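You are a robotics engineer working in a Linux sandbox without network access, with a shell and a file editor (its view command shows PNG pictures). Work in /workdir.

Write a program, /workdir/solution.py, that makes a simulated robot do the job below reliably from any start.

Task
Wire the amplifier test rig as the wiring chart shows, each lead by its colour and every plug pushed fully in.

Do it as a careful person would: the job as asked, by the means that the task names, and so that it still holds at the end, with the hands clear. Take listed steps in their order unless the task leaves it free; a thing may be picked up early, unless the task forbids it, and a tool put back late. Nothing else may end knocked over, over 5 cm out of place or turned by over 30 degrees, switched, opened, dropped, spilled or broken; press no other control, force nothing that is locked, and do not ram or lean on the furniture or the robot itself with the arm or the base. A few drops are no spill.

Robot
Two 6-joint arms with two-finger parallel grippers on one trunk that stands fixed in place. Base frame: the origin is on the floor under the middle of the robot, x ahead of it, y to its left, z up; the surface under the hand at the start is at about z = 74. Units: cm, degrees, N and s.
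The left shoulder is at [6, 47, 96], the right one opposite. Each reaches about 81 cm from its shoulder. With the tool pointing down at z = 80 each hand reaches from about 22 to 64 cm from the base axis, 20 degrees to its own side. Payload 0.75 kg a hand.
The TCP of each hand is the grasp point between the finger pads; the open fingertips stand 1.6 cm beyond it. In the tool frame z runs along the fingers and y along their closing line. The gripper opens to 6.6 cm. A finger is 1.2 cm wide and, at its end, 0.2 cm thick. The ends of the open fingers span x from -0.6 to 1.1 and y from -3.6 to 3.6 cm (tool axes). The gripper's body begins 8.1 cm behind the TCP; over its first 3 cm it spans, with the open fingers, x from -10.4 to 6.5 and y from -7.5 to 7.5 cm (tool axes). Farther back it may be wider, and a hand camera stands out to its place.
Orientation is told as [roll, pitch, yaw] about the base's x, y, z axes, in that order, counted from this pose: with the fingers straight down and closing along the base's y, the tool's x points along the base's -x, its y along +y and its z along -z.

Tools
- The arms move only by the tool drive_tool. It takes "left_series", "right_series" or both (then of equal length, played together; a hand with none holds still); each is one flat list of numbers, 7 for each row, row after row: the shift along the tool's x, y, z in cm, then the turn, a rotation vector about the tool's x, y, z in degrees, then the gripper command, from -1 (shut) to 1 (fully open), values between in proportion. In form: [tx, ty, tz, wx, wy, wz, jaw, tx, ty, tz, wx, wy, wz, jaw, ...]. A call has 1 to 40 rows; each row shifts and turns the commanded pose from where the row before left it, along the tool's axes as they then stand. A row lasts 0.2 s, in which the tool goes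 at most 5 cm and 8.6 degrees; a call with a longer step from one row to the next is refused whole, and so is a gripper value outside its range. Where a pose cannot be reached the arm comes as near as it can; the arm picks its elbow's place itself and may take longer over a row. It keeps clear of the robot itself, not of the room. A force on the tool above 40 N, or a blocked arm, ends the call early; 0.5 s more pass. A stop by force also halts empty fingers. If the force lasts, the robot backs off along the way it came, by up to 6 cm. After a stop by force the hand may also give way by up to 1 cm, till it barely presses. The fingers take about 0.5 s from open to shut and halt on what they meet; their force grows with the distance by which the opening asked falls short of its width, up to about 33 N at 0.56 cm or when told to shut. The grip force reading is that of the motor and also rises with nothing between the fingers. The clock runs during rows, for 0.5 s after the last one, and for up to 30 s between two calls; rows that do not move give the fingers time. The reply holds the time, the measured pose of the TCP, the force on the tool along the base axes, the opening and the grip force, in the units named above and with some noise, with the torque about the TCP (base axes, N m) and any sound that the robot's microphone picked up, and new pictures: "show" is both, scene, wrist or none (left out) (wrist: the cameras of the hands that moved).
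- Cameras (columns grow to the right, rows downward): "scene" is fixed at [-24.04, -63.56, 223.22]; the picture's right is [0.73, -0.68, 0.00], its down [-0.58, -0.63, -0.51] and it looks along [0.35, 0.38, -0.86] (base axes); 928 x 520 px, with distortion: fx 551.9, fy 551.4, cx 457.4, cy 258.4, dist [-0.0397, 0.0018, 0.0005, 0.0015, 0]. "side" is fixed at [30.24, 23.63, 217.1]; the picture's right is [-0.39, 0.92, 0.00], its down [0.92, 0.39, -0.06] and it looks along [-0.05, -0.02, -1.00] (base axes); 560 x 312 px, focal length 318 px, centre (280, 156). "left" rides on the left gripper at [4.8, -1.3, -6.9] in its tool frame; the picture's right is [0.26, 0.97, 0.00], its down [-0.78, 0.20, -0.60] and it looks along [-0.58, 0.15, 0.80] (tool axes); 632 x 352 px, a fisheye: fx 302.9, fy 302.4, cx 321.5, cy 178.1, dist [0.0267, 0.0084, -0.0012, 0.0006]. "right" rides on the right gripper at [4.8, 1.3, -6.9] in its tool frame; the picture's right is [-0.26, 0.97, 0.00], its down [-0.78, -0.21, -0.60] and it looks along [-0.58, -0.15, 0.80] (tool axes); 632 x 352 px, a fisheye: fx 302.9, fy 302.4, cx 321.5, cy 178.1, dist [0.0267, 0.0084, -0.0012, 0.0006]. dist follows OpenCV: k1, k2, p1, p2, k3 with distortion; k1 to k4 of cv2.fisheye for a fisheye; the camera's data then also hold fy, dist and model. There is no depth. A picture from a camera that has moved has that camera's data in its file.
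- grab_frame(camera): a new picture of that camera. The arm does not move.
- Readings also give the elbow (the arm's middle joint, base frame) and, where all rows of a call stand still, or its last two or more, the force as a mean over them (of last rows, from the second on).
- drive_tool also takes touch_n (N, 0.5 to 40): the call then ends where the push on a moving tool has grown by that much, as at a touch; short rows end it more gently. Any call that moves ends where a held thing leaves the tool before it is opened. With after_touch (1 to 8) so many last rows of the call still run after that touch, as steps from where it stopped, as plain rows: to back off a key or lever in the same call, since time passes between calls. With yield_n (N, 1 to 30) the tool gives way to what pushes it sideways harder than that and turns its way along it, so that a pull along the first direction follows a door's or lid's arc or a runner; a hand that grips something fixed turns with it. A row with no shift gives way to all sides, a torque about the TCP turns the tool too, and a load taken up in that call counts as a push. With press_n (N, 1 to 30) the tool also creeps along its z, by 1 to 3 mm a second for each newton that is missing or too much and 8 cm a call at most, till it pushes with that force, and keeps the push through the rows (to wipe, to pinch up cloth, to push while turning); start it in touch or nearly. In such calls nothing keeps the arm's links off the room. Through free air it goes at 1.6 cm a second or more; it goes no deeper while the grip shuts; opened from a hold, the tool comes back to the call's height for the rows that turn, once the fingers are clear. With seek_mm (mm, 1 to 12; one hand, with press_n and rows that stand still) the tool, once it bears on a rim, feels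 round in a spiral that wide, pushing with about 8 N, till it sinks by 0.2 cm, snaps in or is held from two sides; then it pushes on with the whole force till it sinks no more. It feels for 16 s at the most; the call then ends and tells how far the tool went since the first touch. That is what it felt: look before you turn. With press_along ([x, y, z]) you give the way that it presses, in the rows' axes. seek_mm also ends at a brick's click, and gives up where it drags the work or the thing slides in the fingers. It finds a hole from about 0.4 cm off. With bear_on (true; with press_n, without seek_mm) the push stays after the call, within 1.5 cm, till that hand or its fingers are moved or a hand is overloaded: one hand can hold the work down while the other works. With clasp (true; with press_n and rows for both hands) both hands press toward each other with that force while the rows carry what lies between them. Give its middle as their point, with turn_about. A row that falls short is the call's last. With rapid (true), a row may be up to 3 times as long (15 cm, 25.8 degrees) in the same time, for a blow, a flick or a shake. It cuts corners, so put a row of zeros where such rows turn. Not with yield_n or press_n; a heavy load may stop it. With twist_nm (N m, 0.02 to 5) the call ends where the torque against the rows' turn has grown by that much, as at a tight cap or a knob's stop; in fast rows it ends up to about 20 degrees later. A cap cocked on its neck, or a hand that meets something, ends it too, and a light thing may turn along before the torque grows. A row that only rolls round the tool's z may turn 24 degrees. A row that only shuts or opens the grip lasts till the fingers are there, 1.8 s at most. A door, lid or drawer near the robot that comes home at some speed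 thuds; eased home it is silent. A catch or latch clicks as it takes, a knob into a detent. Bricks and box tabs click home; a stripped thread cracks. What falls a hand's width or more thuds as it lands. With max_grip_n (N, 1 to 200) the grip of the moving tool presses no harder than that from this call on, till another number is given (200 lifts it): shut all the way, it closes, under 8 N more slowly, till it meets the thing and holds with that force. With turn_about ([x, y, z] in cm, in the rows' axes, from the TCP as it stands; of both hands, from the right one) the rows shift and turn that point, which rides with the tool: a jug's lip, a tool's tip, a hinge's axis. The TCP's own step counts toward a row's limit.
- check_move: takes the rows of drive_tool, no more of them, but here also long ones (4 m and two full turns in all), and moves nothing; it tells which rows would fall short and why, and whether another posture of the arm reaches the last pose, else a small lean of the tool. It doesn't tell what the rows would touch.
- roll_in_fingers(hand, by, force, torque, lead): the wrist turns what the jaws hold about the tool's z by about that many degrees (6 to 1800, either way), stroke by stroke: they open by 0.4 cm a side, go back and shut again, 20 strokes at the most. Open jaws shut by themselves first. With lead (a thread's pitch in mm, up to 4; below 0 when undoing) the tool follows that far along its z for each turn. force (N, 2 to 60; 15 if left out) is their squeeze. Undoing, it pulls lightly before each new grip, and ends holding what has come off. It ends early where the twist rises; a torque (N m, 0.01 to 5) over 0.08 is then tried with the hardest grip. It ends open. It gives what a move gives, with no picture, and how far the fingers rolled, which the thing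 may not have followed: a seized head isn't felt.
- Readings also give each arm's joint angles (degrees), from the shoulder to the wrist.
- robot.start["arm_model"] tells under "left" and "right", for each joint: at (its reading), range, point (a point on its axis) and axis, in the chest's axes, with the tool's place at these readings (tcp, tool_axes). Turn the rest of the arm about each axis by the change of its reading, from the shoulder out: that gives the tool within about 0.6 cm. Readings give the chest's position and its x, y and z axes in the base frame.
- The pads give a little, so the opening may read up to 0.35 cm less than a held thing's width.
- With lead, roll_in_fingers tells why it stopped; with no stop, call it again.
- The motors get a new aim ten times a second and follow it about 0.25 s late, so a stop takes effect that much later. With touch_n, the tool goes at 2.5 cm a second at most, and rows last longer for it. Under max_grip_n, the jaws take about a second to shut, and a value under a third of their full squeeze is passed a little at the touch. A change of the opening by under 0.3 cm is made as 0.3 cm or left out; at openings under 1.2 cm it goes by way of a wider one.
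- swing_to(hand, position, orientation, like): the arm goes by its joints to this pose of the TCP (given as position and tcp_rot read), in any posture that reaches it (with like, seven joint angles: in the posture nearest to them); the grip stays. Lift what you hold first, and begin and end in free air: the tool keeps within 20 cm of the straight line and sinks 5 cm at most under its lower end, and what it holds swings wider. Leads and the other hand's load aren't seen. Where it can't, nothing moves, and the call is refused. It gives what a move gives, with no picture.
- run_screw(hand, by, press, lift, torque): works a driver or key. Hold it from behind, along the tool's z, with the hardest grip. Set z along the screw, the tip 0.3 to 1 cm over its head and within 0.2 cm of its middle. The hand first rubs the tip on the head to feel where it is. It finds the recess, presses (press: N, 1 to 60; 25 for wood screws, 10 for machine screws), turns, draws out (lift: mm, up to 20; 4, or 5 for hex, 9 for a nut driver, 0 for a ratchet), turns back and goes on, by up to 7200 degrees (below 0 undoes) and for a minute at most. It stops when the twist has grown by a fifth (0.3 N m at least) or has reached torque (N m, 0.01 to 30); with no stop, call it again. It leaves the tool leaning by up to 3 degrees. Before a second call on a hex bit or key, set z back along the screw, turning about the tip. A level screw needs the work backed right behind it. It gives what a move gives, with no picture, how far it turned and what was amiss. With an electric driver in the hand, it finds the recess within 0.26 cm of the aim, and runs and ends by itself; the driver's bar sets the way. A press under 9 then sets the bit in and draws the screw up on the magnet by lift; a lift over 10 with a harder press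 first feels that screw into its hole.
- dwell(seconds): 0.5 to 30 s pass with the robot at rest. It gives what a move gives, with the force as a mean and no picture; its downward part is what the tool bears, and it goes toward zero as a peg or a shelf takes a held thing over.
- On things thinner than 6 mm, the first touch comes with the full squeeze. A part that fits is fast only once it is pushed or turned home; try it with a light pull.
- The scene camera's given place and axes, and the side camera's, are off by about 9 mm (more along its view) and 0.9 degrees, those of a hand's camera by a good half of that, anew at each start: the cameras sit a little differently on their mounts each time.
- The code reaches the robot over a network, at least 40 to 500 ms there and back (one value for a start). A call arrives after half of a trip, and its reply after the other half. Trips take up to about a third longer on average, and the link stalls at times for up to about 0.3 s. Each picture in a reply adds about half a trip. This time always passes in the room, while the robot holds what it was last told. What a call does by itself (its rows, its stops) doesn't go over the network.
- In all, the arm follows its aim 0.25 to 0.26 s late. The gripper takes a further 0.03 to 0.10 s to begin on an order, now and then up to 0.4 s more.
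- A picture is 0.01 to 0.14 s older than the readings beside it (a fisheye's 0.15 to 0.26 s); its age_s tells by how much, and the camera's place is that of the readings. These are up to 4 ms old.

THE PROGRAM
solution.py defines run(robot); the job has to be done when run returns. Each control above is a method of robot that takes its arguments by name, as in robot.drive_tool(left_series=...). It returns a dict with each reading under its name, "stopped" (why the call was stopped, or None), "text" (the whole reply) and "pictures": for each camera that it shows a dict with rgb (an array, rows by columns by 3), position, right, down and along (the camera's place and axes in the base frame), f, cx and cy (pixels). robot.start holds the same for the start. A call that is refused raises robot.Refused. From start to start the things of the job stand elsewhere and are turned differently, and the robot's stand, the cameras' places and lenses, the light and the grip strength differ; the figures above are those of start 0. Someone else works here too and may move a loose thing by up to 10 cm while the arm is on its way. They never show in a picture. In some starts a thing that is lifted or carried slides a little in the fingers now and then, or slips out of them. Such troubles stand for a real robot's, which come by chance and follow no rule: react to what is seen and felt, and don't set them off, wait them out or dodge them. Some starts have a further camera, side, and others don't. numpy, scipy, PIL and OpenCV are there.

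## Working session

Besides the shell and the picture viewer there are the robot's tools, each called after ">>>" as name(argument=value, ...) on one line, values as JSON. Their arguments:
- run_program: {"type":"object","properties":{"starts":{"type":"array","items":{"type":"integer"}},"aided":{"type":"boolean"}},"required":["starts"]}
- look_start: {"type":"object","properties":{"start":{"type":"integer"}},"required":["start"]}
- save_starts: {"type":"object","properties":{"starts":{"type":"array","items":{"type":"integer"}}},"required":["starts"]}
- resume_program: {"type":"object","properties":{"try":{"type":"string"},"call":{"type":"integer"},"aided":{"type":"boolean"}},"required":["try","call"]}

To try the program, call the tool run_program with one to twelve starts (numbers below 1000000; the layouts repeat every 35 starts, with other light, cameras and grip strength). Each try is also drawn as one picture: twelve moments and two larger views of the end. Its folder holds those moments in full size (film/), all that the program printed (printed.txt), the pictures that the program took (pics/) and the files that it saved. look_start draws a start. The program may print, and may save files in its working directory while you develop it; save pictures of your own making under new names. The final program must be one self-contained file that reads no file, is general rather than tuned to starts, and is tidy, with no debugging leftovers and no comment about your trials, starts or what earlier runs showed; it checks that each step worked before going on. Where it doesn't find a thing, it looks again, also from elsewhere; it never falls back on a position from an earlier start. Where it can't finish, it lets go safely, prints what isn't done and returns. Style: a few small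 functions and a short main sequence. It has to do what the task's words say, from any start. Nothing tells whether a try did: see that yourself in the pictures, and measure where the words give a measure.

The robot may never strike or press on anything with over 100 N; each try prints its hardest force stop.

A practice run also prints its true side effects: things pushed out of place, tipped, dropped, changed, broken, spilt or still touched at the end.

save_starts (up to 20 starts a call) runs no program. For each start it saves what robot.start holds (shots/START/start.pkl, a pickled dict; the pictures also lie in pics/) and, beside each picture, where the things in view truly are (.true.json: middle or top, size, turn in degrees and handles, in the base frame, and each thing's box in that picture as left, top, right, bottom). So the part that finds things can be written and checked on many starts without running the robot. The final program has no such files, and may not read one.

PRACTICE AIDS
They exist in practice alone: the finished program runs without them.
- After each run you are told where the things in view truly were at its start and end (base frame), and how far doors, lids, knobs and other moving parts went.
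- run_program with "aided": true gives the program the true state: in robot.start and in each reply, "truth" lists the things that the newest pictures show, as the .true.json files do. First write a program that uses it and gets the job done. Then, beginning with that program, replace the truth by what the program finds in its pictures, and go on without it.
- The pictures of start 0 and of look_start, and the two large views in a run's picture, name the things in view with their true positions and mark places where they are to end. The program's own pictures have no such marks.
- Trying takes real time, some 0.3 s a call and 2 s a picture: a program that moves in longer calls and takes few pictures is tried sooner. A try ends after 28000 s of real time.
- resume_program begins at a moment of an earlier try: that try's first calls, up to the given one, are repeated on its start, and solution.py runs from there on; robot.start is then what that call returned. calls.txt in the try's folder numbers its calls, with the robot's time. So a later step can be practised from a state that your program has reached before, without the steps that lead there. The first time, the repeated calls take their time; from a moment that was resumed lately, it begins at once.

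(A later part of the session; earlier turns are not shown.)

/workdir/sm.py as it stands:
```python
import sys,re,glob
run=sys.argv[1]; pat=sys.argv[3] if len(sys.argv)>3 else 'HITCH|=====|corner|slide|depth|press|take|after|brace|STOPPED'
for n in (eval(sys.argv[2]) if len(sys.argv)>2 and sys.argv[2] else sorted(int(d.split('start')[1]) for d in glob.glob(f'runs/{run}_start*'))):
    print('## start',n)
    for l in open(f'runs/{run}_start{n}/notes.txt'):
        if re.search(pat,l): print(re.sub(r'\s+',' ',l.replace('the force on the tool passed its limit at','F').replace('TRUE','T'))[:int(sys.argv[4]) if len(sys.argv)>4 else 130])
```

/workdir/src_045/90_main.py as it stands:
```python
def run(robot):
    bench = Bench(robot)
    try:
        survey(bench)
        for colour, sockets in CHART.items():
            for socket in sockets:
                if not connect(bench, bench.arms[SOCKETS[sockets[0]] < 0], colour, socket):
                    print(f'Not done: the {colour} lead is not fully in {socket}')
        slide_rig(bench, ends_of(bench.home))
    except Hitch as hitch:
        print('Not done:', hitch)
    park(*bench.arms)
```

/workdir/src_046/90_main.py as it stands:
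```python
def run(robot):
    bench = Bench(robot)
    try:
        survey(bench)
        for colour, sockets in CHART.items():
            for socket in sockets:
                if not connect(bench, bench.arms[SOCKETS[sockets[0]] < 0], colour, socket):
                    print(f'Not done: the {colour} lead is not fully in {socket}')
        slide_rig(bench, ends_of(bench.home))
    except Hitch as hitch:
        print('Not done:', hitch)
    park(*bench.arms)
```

```bash
cd /workdir && python sm.py 048 "[99]" "HITCH|=====|take|present|slide|TEXT|next|shoved|adrift|STOPPED" 220 | head -120
```

```text
## start 99
10 t36 next yellow [None, None] 
10 t36 slide miss [11.83 12.17] 2.18 
19 t53 shoved [21. 0. -3.] [23. 2. -3.] 
22 t58 slide miss [0.39 0.61] 2.12 
29 t70 ===== yellow COM 15 [25.19 63.1 74.55] -80.37 
37 t82 take 1.03 table 73.99 held-plug [ 0.1 0.02 -0.01 0. 0. 0.37] 
43 t97 present [-0.02 0. -0. ] lean 14.93 15.16 
56 t116 TEXT heard: snap 
60 t123 slide miss [0.38 0.68] 2.14 
63 t127 ===== yellow DC + 15 [31.67 41.75 74.55] 64.21 
70 t139 take 1.03 table 73.98 held-plug [ 0.18 -0.09 -0.02 0. 0. 0.25] 
75 t148 present [0.03 0.05 0.06] lean 15.60 16.14 
85 t164 TEXT heard: snap 
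91 t176 next red [None] 
91 t176 slide miss [0.36 0.57] 2.11 
93 t179 ===== red 10A 15 [35.49 56.84 74.55] -77.86 
100 t191 take 1.03 table 74.00 held-plug [-0.14 -0.03 0. 0. 0. -0.32] 
106 t206 present [-0.03 -0.01 0.01] lean 15.11 15.68 
116 t221 TEXT heard: snap 
120 t228 slide miss [0.56 0.56] 2.16 
123 t233 ===== red supply + 15 [28.85 48.67 74.55] 79.25 
131 t246 take 1.03 table 74.03 held-plug [ 0.02 -0. 0.03 0. 0. -0.21] 
136 t255 present [ 0.08 0.03 -0.05] lean 20.05 20.75 
150 t275 TEXT heard: snap 
155 t285 next black [None, None] 
155 t285 slide miss [0.89 0.8 ] 2.04 
157 t288 ===== black supply - 15 [28.38 58.77 74.55] -83.85 
165 t301 take 1.03 table 74.02 held-plug [ 0.17 0.02 0.02 0. 0. -0.07] 
171 t315 present [ 0.06 -0.01 -0.08] lean 19.43 19.97 
255 t442 TEXT heard: snap 
260 t450 slide miss [ 7.3 -1.37] 1.89 
269 t467 shoved [18. -0. -3.] 
272 t472 slide miss [ 0.81 -2.29] 2.24 
279 t485 ===== black DC - 15 [32.88 58.85 74.55] 73.97 
286 t498 take 1.03 table 74.03 held-plug [ 0.21 -0.06 0.03 0. 0. 0.03] 
291 t508 present [-0.02 0.03 -0.04] lean 14.83 16.16 
300 t522 TEXT heard: snap 
307 t537 next green [None, None] 
307 t537 slide miss [ 0.57 -2.42] 2.28 
314 t548 ===== green OUT 15 [ 25.58 -60.61 74.55] 85.00 
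325 t561 take 1.05 table 73.95 held-plug [-0.03 0. -0.05 0.98 9.95 0.1 ] 
331 t575 present [-0.01 -0.06 -0.02] lean 15.26 17.23 
343 t593 TEXT heard: snap 
347 t600 slide miss [ 0.33 -2.73] 2.00 
355 t614 ===== green IN 15 [ 29.73 -37.8 74.55] -59.97 
363 t626 take 1.03 table 73.97 held-plug [-0.09 -0.05 -0.03 0. 0. -0.06] 
368 t635 present [-0.01 -0.09 -0.03] lean 15.50 17.33 
377 t649 TEXT heard: snap 
383 t661 next blue [None, None] 
383 t661 slide miss [-0.77 -2.73] 2.06 
391 t674 ===== blue speaker + 15 [ 34.66 -59.05 74.55] 119.03 
399 t688 take 1.03 table 73.91 held-plug [ 0.13 0.08 -0.09 0. 0. 0.11] 
405 t702 present [ 0.12 -0.04 0.07] lean 19.50 19.48 
417 t718 TEXT heard: snap 
421 t725 slide miss [-2.08 -3.01] 2.15 
431 t744 shoved [-13. 3. 2.] [-20. -4. 2.] 
434 t749 slide miss [0.36 0.19] 2.47 
449 t783 HITCH no loose blue plug was found @ connect>fetch 
451 t787 slide miss [-0.9 0.14] 2.43 
466 t821 HITCH no loose blue plug was found @ connect>fetch 
466 t821 slide miss [-11.9 -10.86] 2.43 
480 t848 shoved [-17. 2. 2.] [-21. -5. 4.] 
483 t853 slide miss [0.36 0.12] 2.72 
484 t855 slide miss [11.37 11.13] 2.77 
493 t871 shoved [20. 2. -4.] [23. -0. -2.] 
496 t876 slide miss [0.47 1.13] 2.57 
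511 t910 HITCH no loose blue plug was found @ connect>fetch 
513 t914 slide miss [-0.61 1.1 ] 2.53 
528 t948 HITCH no loose blue plug was found @ connect>fetch 
530 t952 slide miss [-1.55 1.06] 2.52 
545 t986 HITCH no loose blue plug was found @ connect>fetch 
548 t993 next white [None, None] 
548 t993 slide miss [-2.43 1.04] 2.56 
554 t1002 ===== white speaker - 15 [ 41.33 -65.37 74.55] 103.95 
562 t1015 take 1.03 table 73.87 held-plug [ 0.09 0.02 -0.13 0. 0. -0.01] 
568 t1029 present [-0.02 0.03 0.09] lean 19.70 19.96 
594 t1069 TEXT heard: snap 
598 t1077 slide miss [-3.28 1.82] 2.63 
608 t1095 shoved [-15. 3. 4.] 
611 t1100 slide miss [0.18 2. ] 2.81 
618 t1112 ===== white SPK - 15 [ 28.21 -55.54 74.55] -82.59 
626 t1124 take 1.03 table 73.93 held-plug [-0.09 -0.01 -0.07 0. 0. -0.2 ] 
631 t1134 present [ 0.06 -0.03 0.03] lean 15.12 15.93 
641 t1150 TEXT heard: snap 
645 t1157 slide miss [-11.96 -10.04] 2.78 
659 t1184 shoved [-17. 2. 2.] [-22. -6. 3.] 
662 t1188 slide miss [0.24 0. ] 3.23 
```

```bash
cd /workdir && ls && wc -l src/*
```

```text
a1.pkl
a1.py
a2.pkl
a2.py
a3.py
a4.py
a5.pkl
a5.py
a6.npy
a6.py
a7.py
b1.py
b2.py
b3.pkl
b3.py
b4.py
b5.py
b6.pkl
b6.py
ba.pkl
ba.py
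base.py
build.py
c1.pkl
c1.py
c2.py
c3.pkl
c3.py
cal.pkl
cal.py
cal2.pkl
cam.py
cr.py
cr2.py
cr3.py
d1.py
dev.py
dry.py
e1.py
e2.py
e3.py
e4.py
e5.py
e6.py
ed.py
exp.py
exp_order.py
fake.py
fm.py
h1.py
h2.py
h3.py
h4.py
h5.py
h6.py
harvest.py
held
hv2.py
k1.py
k2.py
k3.py
kin.py
lg.py
lib.py
mont.py
mounts.pkl
ov.py
overviews.pkl
p1.py
pics
pv.py
q1.py
q2.py
q3.py
q4.npy
q4.py
q5.py
q6.py
q7.py
q8.py
q9.py
queue.txt
r1.py
replay.py
runs
s1.py
s2.py
s3.py
s4.py
shots
show.py
sm.py
solution.py
src
src_045
src_046
src_old3
src_old4
src_old5
src_old6
src_old7
st.py
start0
states
t1.py
t10.py
t11.py
t2.py
t3.py
t4.py
t5.py
t6.py
t7.py
t8.py
t9.py
tr.py
trk.py
v
views
w1.py
w2.py
w3.py
w4.py
w5.pkl
w5.py
w6.py
xb.py
xq.py
z1.py
z2.py
z3.py
zoom.py
   96 src/10_geometry.py
  181 src/20_edges.py
  157 src/30_plugs.py
  216 src/40_arms.py
  220 src/50_rig.py
  346 src/60_leads.py
   14 src/90_main.py
 1230 total
```

```bash
cd /workdir && cat src/60_leads.py src/90_main.py
```

```text
# ---------------------------------------------------------------- taking a plug

# Grips as (distance behind the body, pitch, roll). The rough ones only serve to move a plug to a better place.
ROUGH_GRIPS = [(back, pitch, roll) for back in (0, 5, 9) for roll in (0, 20, -20, 35, -35) for pitch in (-15, 0, 15)]
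# The hand's outline with nearly shut fingers: depth along the tool, half width, and reach along -x and +x.
HAND_OUTLINE = np.array([(-11, 8, 11, 7), (-7.6, 8, 11, 7), (-7, 6.2, 6.4, 7), (-3.4, 5.5, 2.6, 7),
                         (-2.5, 3.5, 2.1, 2.1), (1.6, 1.8, .6, 1.2)])


def loose(bench, view, plugs):
    """Those of the plugs that lie beside the rig and are not a plugged one seen against the table."""
    eye, kept = view.camera[:3, 3], []
    for plug in plugs:
        middle = placed(plug.pose, (1.35, 0, 0))
        x, y, _ = placed(inv(bench.rig), middle)
        above = placed(inv(bench.rig), middle + (eye - middle) * (SOCKET_Z - RADIUS) / (eye[2] - middle[2]))
        if not (x > -1 and abs(y) < 38) and all(np.hypot(above[0] + 2, above[1] - SOCKETS[socket]) > 2
                                                 for socket, colour in bench.plugged.items() if colour == plug.colour):
            kept.append(plug)
    return kept


def search(bench, arm, colour, near):
    """The loose plugs of this colour as seen from one place after another, beginning with `near`."""
    spots = [np.array((x, bench.home[1, 3] + y * arm.sign)) for x, y in product((26, 37), (14, 31, 48, 64))]
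    for spot in [near] + sorted(spots, key=lambda spot: norm(spot - near)):
        with suppress(Hitch):
            rise(arm)
            arm.jaws = 6.6
            arm.go(hand((*spot, 96), pitch=15), look=True)
            view = arm.view()
            plugs = loose(bench, view, find_plugs(view, colour, spot + (5, 0), 22))[:2]
            yield sorted(plugs, key=lambda plug: .15 * abs(plug.pose[0, 3] - 24) - plug.score
                         if norm(plugs[0].pose[:2, 3] - plugs[-1].pose[:2, 3]) < 8 else 0)


def arm_for(bench, colour):
    return bench.arms[SOCKETS[CHART[colour][0]] < 0]


def store(bench, arm):
    """Where this arm's loose leads are looked for first."""
    return np.array([30, bench.home[1, 3] + 58 * arm.sign])


def next_lead(bench, colours):
    """The first of these leads, or another of them that lies across one of its plugs."""
    arm = arm_for(bench, colours[0])
    plugs = next(search(bench, arm, colours[0], store(bench, arm)), [])
    note('next', colours[0], [plug.under for plug in plugs])
    return next((plug.under for plug in plugs if plug.under in colours), colours[0])


def gripping(pitch, roll=0):
    """The tool's pose in a plug's frame, with the pads on its body and their ends on the table."""
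    tip, tilt = placed(hand((0, 0, 0), pitch=pitch), (.78, 0, 1.6)), np.radians(abs(roll))
    beyond = (RADIUS - (RADIUS + .2) * np.sin(tilt)) / np.cos(tilt)
    return pose(roll=roll) @ hand((.8 - tip[0], 0, -tip[2] - beyond), pitch=pitch)


def over(arm, plug, back, pitch, roll):
    """The tool's pose for gripping a lying plug, turned a little where the wrist's range ends."""
    turn = wrapped(heading(plug) - arm.bearing(plug))
    return plug @ pose((1.3 - back, 0, 0), yaw=np.clip(turn, -163, 163) - turn) @ pose((-1.3, 0, 0)) @ gripping(pitch, roll)


def choose_grip(bench, arm, plug, grips):
    """The first grip in which the hand reaches the plug and keeps clear of the rig and its plugs."""
    plugged = [(x, SOCKETS[socket], SOCKET_Z) for socket in bench.plugged for x in (-2, -3, -4)]
    wall = placed(bench.home, grid(np.arange(-40, 10, 2), [-82], np.arange(0, 14, 2)).reshape(-1, 3))
    obstacles = np.r_[placed(bench.rig, [*RIG_EDGES[:, 0], *plugged]), wall]

    def is_clear(grip):
        x, y, z = placed(inv(over(arm, plug, *grip)), obstacles).T
        side, ahead, behind = (np.interp(z, HAND_OUTLINE[:, 0], size, right=0) for size in HAND_OUTLINE.T[1:])
        return not np.any((abs(y) < side) & (-ahead < x) & (x < behind))

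    return first_lean(arm, lambda *grip: over(arm, plug, *grip), filter(is_clear, grips))


def look_closely(bench, arm, plug, grips):
    """Follow the plug with the hand right above it until it lies still there; gives its pose and a grip."""
    rise(arm, height=10)
    where, arm.jaws = plug.pose, 4.2
    grip = choose_grip(bench, arm, where, grips)
    arm.go(shifted(over(arm, where, *grip) @ pose((0, 0, -5)), z=6))
    for _ in range(4):
        arm.go(over(arm, where, *grip) @ pose((0, 0, -5)), look=True)
        view = arm.view()
        found = loose(bench, view, find_plugs(view, plug.colour, placed(where, (1.35, 0, 0)), 6, .35))
        if not found:
            break
        last, where = where, min((p.pose for p in found), key=lambda T: norm(difference(T, where)))
        note('close', plug.colour, grip, where[:3, 3], heading(where), 'moved', difference(where, last) * DEG, truth(where))
        if norm(difference(where, last) * (1, 1, 1, 0, 0, 5)) < 1.5:
            return where, grip
        grip = choose_grip(bench, arm, where, grips)
    raise Hitch(f'the {plug.colour} plug is not where it was seen')


def take(arm, plug, back, pitch, roll):
    """Grip the plug, or its cable at `back` behind it, and lift it; sets the tool's pose in the plug's frame."""
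    goal, arm.jaws = over(arm, plug, back, pitch, roll), 2.4
    for up in (2.2, 1.3, .7):
        arm.go(shifted(goal, z=up), speed=2 if up > 2 else .5)
    arm.jaws = 1.7
    arm.go(goal, push=(0, 0, -3), speed=.5)
    arm.set_jaws(0)
    tool = arm.tool
    table = min(placed(tool, [(.78, .72, 1.6), (.78, -.72, 1.6)])[:, 2].min(), TABLE + .1)
    middle = tool[:3, 3] + tool[:3, 2] * (table + RADIUS - tool[2, 3]) / tool[2, 2]
    held = pose(middle, yaw=facing(tool))
    held = held @ pose((placed(inv(held), plug[:3, 3])[0] - back, 0, 0), roll=roll)
    note('take', arm.opening, 'table', table, 'held-plug', difference(held, plug) * DEG, truth(held))
    if not (arm.holds() or back and arm.opening > .1):
        arm.set_jaws(2.4)
        raise Hitch('the plug was missed')
    arm.grip = inv(held) @ tool
    arm.go(shifted(tool, z=3), speed=1.5)
    note('lifted', arm.opening, truth(arm.tool @ inv(arm.grip)))


def let_go(arm):
    """Ease off, open a little and draw the fingers back along themselves."""
    arm.ease()
    tool, arm.grip = arm.tool, None
    arm.set_jaws(1.9)
    arm.go(tool @ pose((0, 0, -3.5)), speed=1.5)


def resting_place(bench, arm, colour):
    """Where a plug of this lead lies well in reach, outside its first socket."""
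    return bench.rig @ pose((-7.5, SOCKETS[CHART[colour][0]] + 20 * arm.sign, RADIUS))


def put_down(bench, arm, colour):
    """Lay the held plug on the table in line with its cable, to be taken anew."""
    yaw = 60 if colour in bench.plugged.values() else -90
    spot = resting_place(bench, arm, colour) @ pose((-2, 2 * arm.sign, 0), yaw=yaw * arm.sign)
    with suppress(Hitch):
        x, y, _ = placed(inv(bench.rig), arm.tool[:3, 3])
        if x > -5 and abs(y) < 38:
            arm.go(shifted(arm.tool, x=-3), speed=1)
        rise(arm, height=11)
        for up in (9, 1.5, .2):
            arm.go(shifted(spot, z=up) @ arm.grip, speed=3)
    let_go(arm)


# ---------------------------------------------------------------- plugging it in

# Places of a plug's rear shoulder: pin on the socket's rim, caught in its mouth, and fully in.
RIM, HALF_IN, HOME = -4.6, -3.45, -2.75
# Pushes (N) into the socket, to the arm's own side and up, that wiggle a plug which sticks.
WIGGLE = [(42, -5, 2), (42, 0, 5), (42, 4, 0), (42, -2, -4)]


def holding_at(arm, rig, socket, x, y=0, z=0):
    """The tool's pose with the held plug before the socket; the hand rolls toward a far-off shoulder."""
    def rolled(roll, *shift):
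        return rig @ pose(np.add(shift, (0, SOCKETS[socket], SOCKET_Z)), roll=-roll * arm.sign) @ arm.grip

    rolls = (roll for elbow in (70, 60, 35) for roll in range(0, 50, 10) if arm.reaches(rolled(roll, HOME, 0, 0), elbow))
    return rolled(next(rolls, 40), x, y, z)


def is_tall(socket):
    return abs(SOCKETS[socket]) > 23


def carry(bench, arm, socket, first):
    """Bring the held plug along the front of the rig. By its first plug a lead is lifted clear of the others
    and laid out where its second plug is in reach."""
    def before_rig(x, y, z, pitch, yaw):
        return bench.rig @ hand((x, np.clip(y, -58, 58), z), pitch=pitch, yaw=yaw)

    y, turn = placed(inv(bench.rig), arm.tool[:3, 3])[1], arm.coordinates(arm.joints)[5]
    way, yaw = [before_rig(-4, y - 4 * arm.sign, 11.5, 0, turn / 2)], -75 * arm.sign * first
    if first:
        way = [before_rig(-8, y, 42, 0, yaw), before_rig(-6, SOCKETS[socket] + 29 * arm.sign, 42, 0, yaw)]
    for goal in (shifted(arm.tool, z=6), *way, before_rig(-4, SOCKETS[socket] + 7 * arm.sign, 11.5, -5, yaw)):
        arm.go(goal, speed=3)
        if not arm.holds():
            raise Hitch('the plug slipped out')


def present(bench, arm, socket, slack):
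    """Hold the plug where its socket is in view, and take its pose in the fingers anew if its tip is off by `slack`."""
    arm.go(holding_at(arm, bench.rig, socket, -8, z=5), speed=3, look=True)
    if not arm.holds():
        raise Hitch('the plug slipped out')
    seen = seen_grip(arm)
    off = placed(arm.grip @ inv(seen), (4.3, 0, 0)) - (4.3, 0, 0)
    note('present', off, 'lean', np.degrees(np.arcsin(arm.grip[0, 2])), np.degrees(np.arcsin(seen[0, 2])), truth(arm.tool @ inv(arm.grip)))
    if norm(off * (.6, 1, 1)) > slack:
        arm.grip = seen
    if not (8 if is_tall(socket) else -2) < np.degrees(np.arcsin(arm.grip[0, 2])) < 36:
        raise Hitch('the plug has turned in the fingers')


def depth(bench, arm):
    """How far in the held plug's shoulder is at the least, by the hand's place and by a new picture."""
    tool = inv(close_up(bench, arm)) @ arm.tool
    felt, seen = (placed(tool @ inv(grip), (2.7, 0, 0))[0] - 2.7 for grip in (arm.grip, seen_grip(arm)))
    note('depth', felt, seen, arm.snapped, np.degrees(arm.joints[2]), bench.rig[:2, 3], heading(bench.rig), truth(arm.tool @ inv(arm.grip)))
    return min(felt, seen + .15)


def line_up(arm, goal, way):
    """Glide down to the goal along the way, in short steps that make up for the joints' friction."""
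    for _ in range(3):
        for back, up in ((2.4, 1.6), (1.4, .8), (.6, .3), (0, 0)):
            arm.go(shifted(goal, *(0, 0, up) - back * way), speed=2 if back > 2 else .4)
        note('lined', difference(arm.tool, goal) * DEG)
        if norm(np.cross(arm.tool[:3, 3] - goal[:3, 3], way)) < .2:
            return


def press(bench, arm, socket, pushes, wiggle=()):
    """Press on and a little down, ever harder, until the plug snaps in or the grip or the rig gives way."""
    start, way = arm.tool[:3, 3], bench.rig[:3, 0]
    with suppress(Hitch):
        for push, aside, up in [*product(pushes, [0], [0]), *wiggle]:
            if not arm.snapped and (arm.tool[:3, 3] - start) @ way < 1.3:
                if not arm.other.braced:
                    brace(bench, arm.other, socket)
                share, bias = min(.8 * push, 26), min(push / 3, 9) * arm.tool[:3, 2] + (0, aside * arm.sign, up)
                arm.bear(share * way + bias, (push - share) * way, hold=2)
                note('press', push, arm.snapped, (arm.tool[:3, 3] - start), 'F' + 'w' * bool(aside or up), force(arm).round(), force(arm.other).round(), placed(inv(bench.rig), arm.other.tool[:3, 3]))


def set_in(bench, arm, socket):
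    """Slide the held plug's pin into the socket's mouth; on the rim, look again and try a little aside."""
    for tried, (y, z) in enumerate(((0, 0), (0, 0), (0, .3), (0, -.3), (.3, 0), (-.3, 0))):
        present(bench, arm, socket, .12 if tried else .25)
        with suppress(Hitch):
            rig = sight_rig(bench, arm)
            line_up(arm, holding_at(arm, rig, socket, RIM - .3, y, z), rig[:3, 0])
            note('before', socket, y, z, placed(inv(rig), (arm.tool @ inv(arm.grip))[:3, 3]) - (0, SOCKETS[socket], SOCKET_Z), truth(arm.tool @ inv(arm.grip)))
            arm.go(holding_at(arm, rig, socket, RIM + .5, y, z), push=rig[:3, 0], speed=.4)
            arm.go(holding_at(arm, rig, socket, HALF_IN, y, z), push=4 * rig[:3, 0], speed=.4)
        for push in (18, 27):
            press(bench, arm, socket, [push])
            reached = HOME if arm.snapped else depth(bench, arm)
            if reached > HALF_IN - .35:
                return
            if reached < RIM + .4:
                break
        arm.go(holding_at(arm, bench.rig, socket, RIM - 1.5), speed=.7)
    raise Hitch('the plug does not go in')


def move_grip(bench, arm, socket, shoulder, opening, way):
    """Let a half-set plug go, and grip again where this way of (back, up) from the first grip ends."""
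    arm.ease()
    rig = close_up(bench, arm)
    arm.set_jaws(opening)
    for back, up in way:
        arm.go(holding_at(arm, rig, socket, shoulder - back, z=up), speed=.5)
    arm.set_jaws(0)
    note('behind', way[-1], arm.opening, placed(inv(rig), (arm.tool @ inv(arm.grip))[:3, 3]) - (shoulder, SOCKETS[socket], SOCKET_Z), bench.rig[:2, 3], heading(bench.rig))


def press_from_behind(bench, arm, socket):
    """Press a half-set plug by its shoulder; failing that, take its body again, which shows if it is still there."""
    arm.ease()
    shoulder = min(depth(bench, arm), HALF_IN + .25)
    if shoulder > HALF_IN - .3 and not arm.snapped:
        with suppress(Hitch):
            for back in (1.95, 2.35):
                move_grip(bench, arm, socket, shoulder, 1.9, ((back + .75, 0), (back + .35, 0), (back, 0)))
                if not arm.holds():
                    break
            brace(bench, arm.other, socket, more=4 * is_tall(socket))
            press(bench, arm, socket, (18, 27, 34, 40, 45), WIGGLE)
        if not arm.snapped:
            move_grip(bench, arm, socket, shoulder, 2.6, ((1.6, 1.2), (.7, .5), (0, 0)))
    if not (arm.snapped or shoulder > HALF_IN - .3 and arm.holds()):
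        raise Hitch('the plug is not in its socket')


def plug_in(bench, arm, socket):
    """Set the held plug in its socket, press it home and let go; tells whether it snapped in."""
    arm.snapped = False
    set_in(bench, arm, socket)
    for _ in range(5):
        if not arm.snapped:
            press(bench, arm, socket, (24, 30, 35, 40, 45), WIGGLE)
        if not arm.snapped:
            press_from_behind(bench, arm, socket)
    with suppress(Hitch):
        let_go(arm)
    return arm.snapped


def inspect(bench, arm, socket):
    arm.jaws = 6.6
    arm.go(finger_at(bench.rig, (-2, SOCKETS[socket] + 3 * arm.sign, 12), -5, -15 * arm.sign), look=True)
    sight_rig(bench, arm)
    note('after', socket, bench.rig[:3, 3], heading(bench.rig), truth(bench.rig @ pose((HOME, SOCKETS[socket], SOCKET_Z))))


def fetch(bench, arm, colour, socket, near):
    """Find and take a plug of this colour; tells whether it is held fit to be plugged in."""
    pitches = (-20, -15, -10) if is_tall(socket) else (-15, -8, -2)
    grips = [(0, pitch, roll) for roll in (0, 10, -10, 20, -20) for pitch in pitches]
    for plugs in search(bench, arm, colour, near):
        for choice, plug in product((grips, grips + ROUGH_GRIPS), plugs):
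            note('=====', colour, socket, len(choice), plug.pose[:3, 3], heading(plug.pose), truth(plug.pose))
            with suppress(Hitch):
                where, grip = look_closely(bench, arm, plug, choice)
                take(arm, where, *grip)
                return grip in grips
    raise Hitch(f'no loose {colour} plug was found')


def connect(bench, colour, socket):
    """Put one plug of this lead into the socket, trying anew after each hitch."""
    arm, station = arm_for(bench, colour), np.clip(bench.home[0, 3] - 12, 38, 42)
    first = colour not in bench.plugged.values()
    near = store(bench, arm) if first else resting_place(bench, arm, colour)[:2, 3]
    for tried in range(5):
        if arm.time > TIME_LIMIT:
            break
        with suppress(Hitch):
            slide_rig(bench, station, short=3)
            rise(arm)
            arm.go(hand((*near, 96), pitch=15))
            brace(bench, arm.other, socket)
            if fetch(bench, arm, colour, socket, near):
                carry(bench, arm, socket, first)
                seated = plug_in(bench, arm, socket)
                bench.plugged[socket] = colour
                with suppress(Hitch):
                    inspect(bench, arm, socket)
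                return seated
        with suppress(Hitch):
            if arm.grip is not None:
                near = resting_place(bench, arm, colour)[:2, 3]
                put_down(bench, arm, colour) if arm.opening > .1 else let_go(arm)
            elif tried == 1 and not first:
                slide_rig(bench, station + 11)  # draws the lead's free end away from the table's edge
            locate_rig(bench, arm)
    return False


def run(robot):
    bench, colours = Bench(robot), list(CHART)
    try:
        survey(bench)
        while colours:
            colour = next_lead(bench, colours)
            colours.remove(colour)
            for socket in CHART[colour]:
                if not connect(bench, colour, socket):
                    print(f'Not done: the {colour} lead is not fully in {socket}')
        slide_rig(bench, ends_of(bench.home))
    except Hitch as hitch:
        print('Not done:', hitch)
    park(*bench.arms)
```

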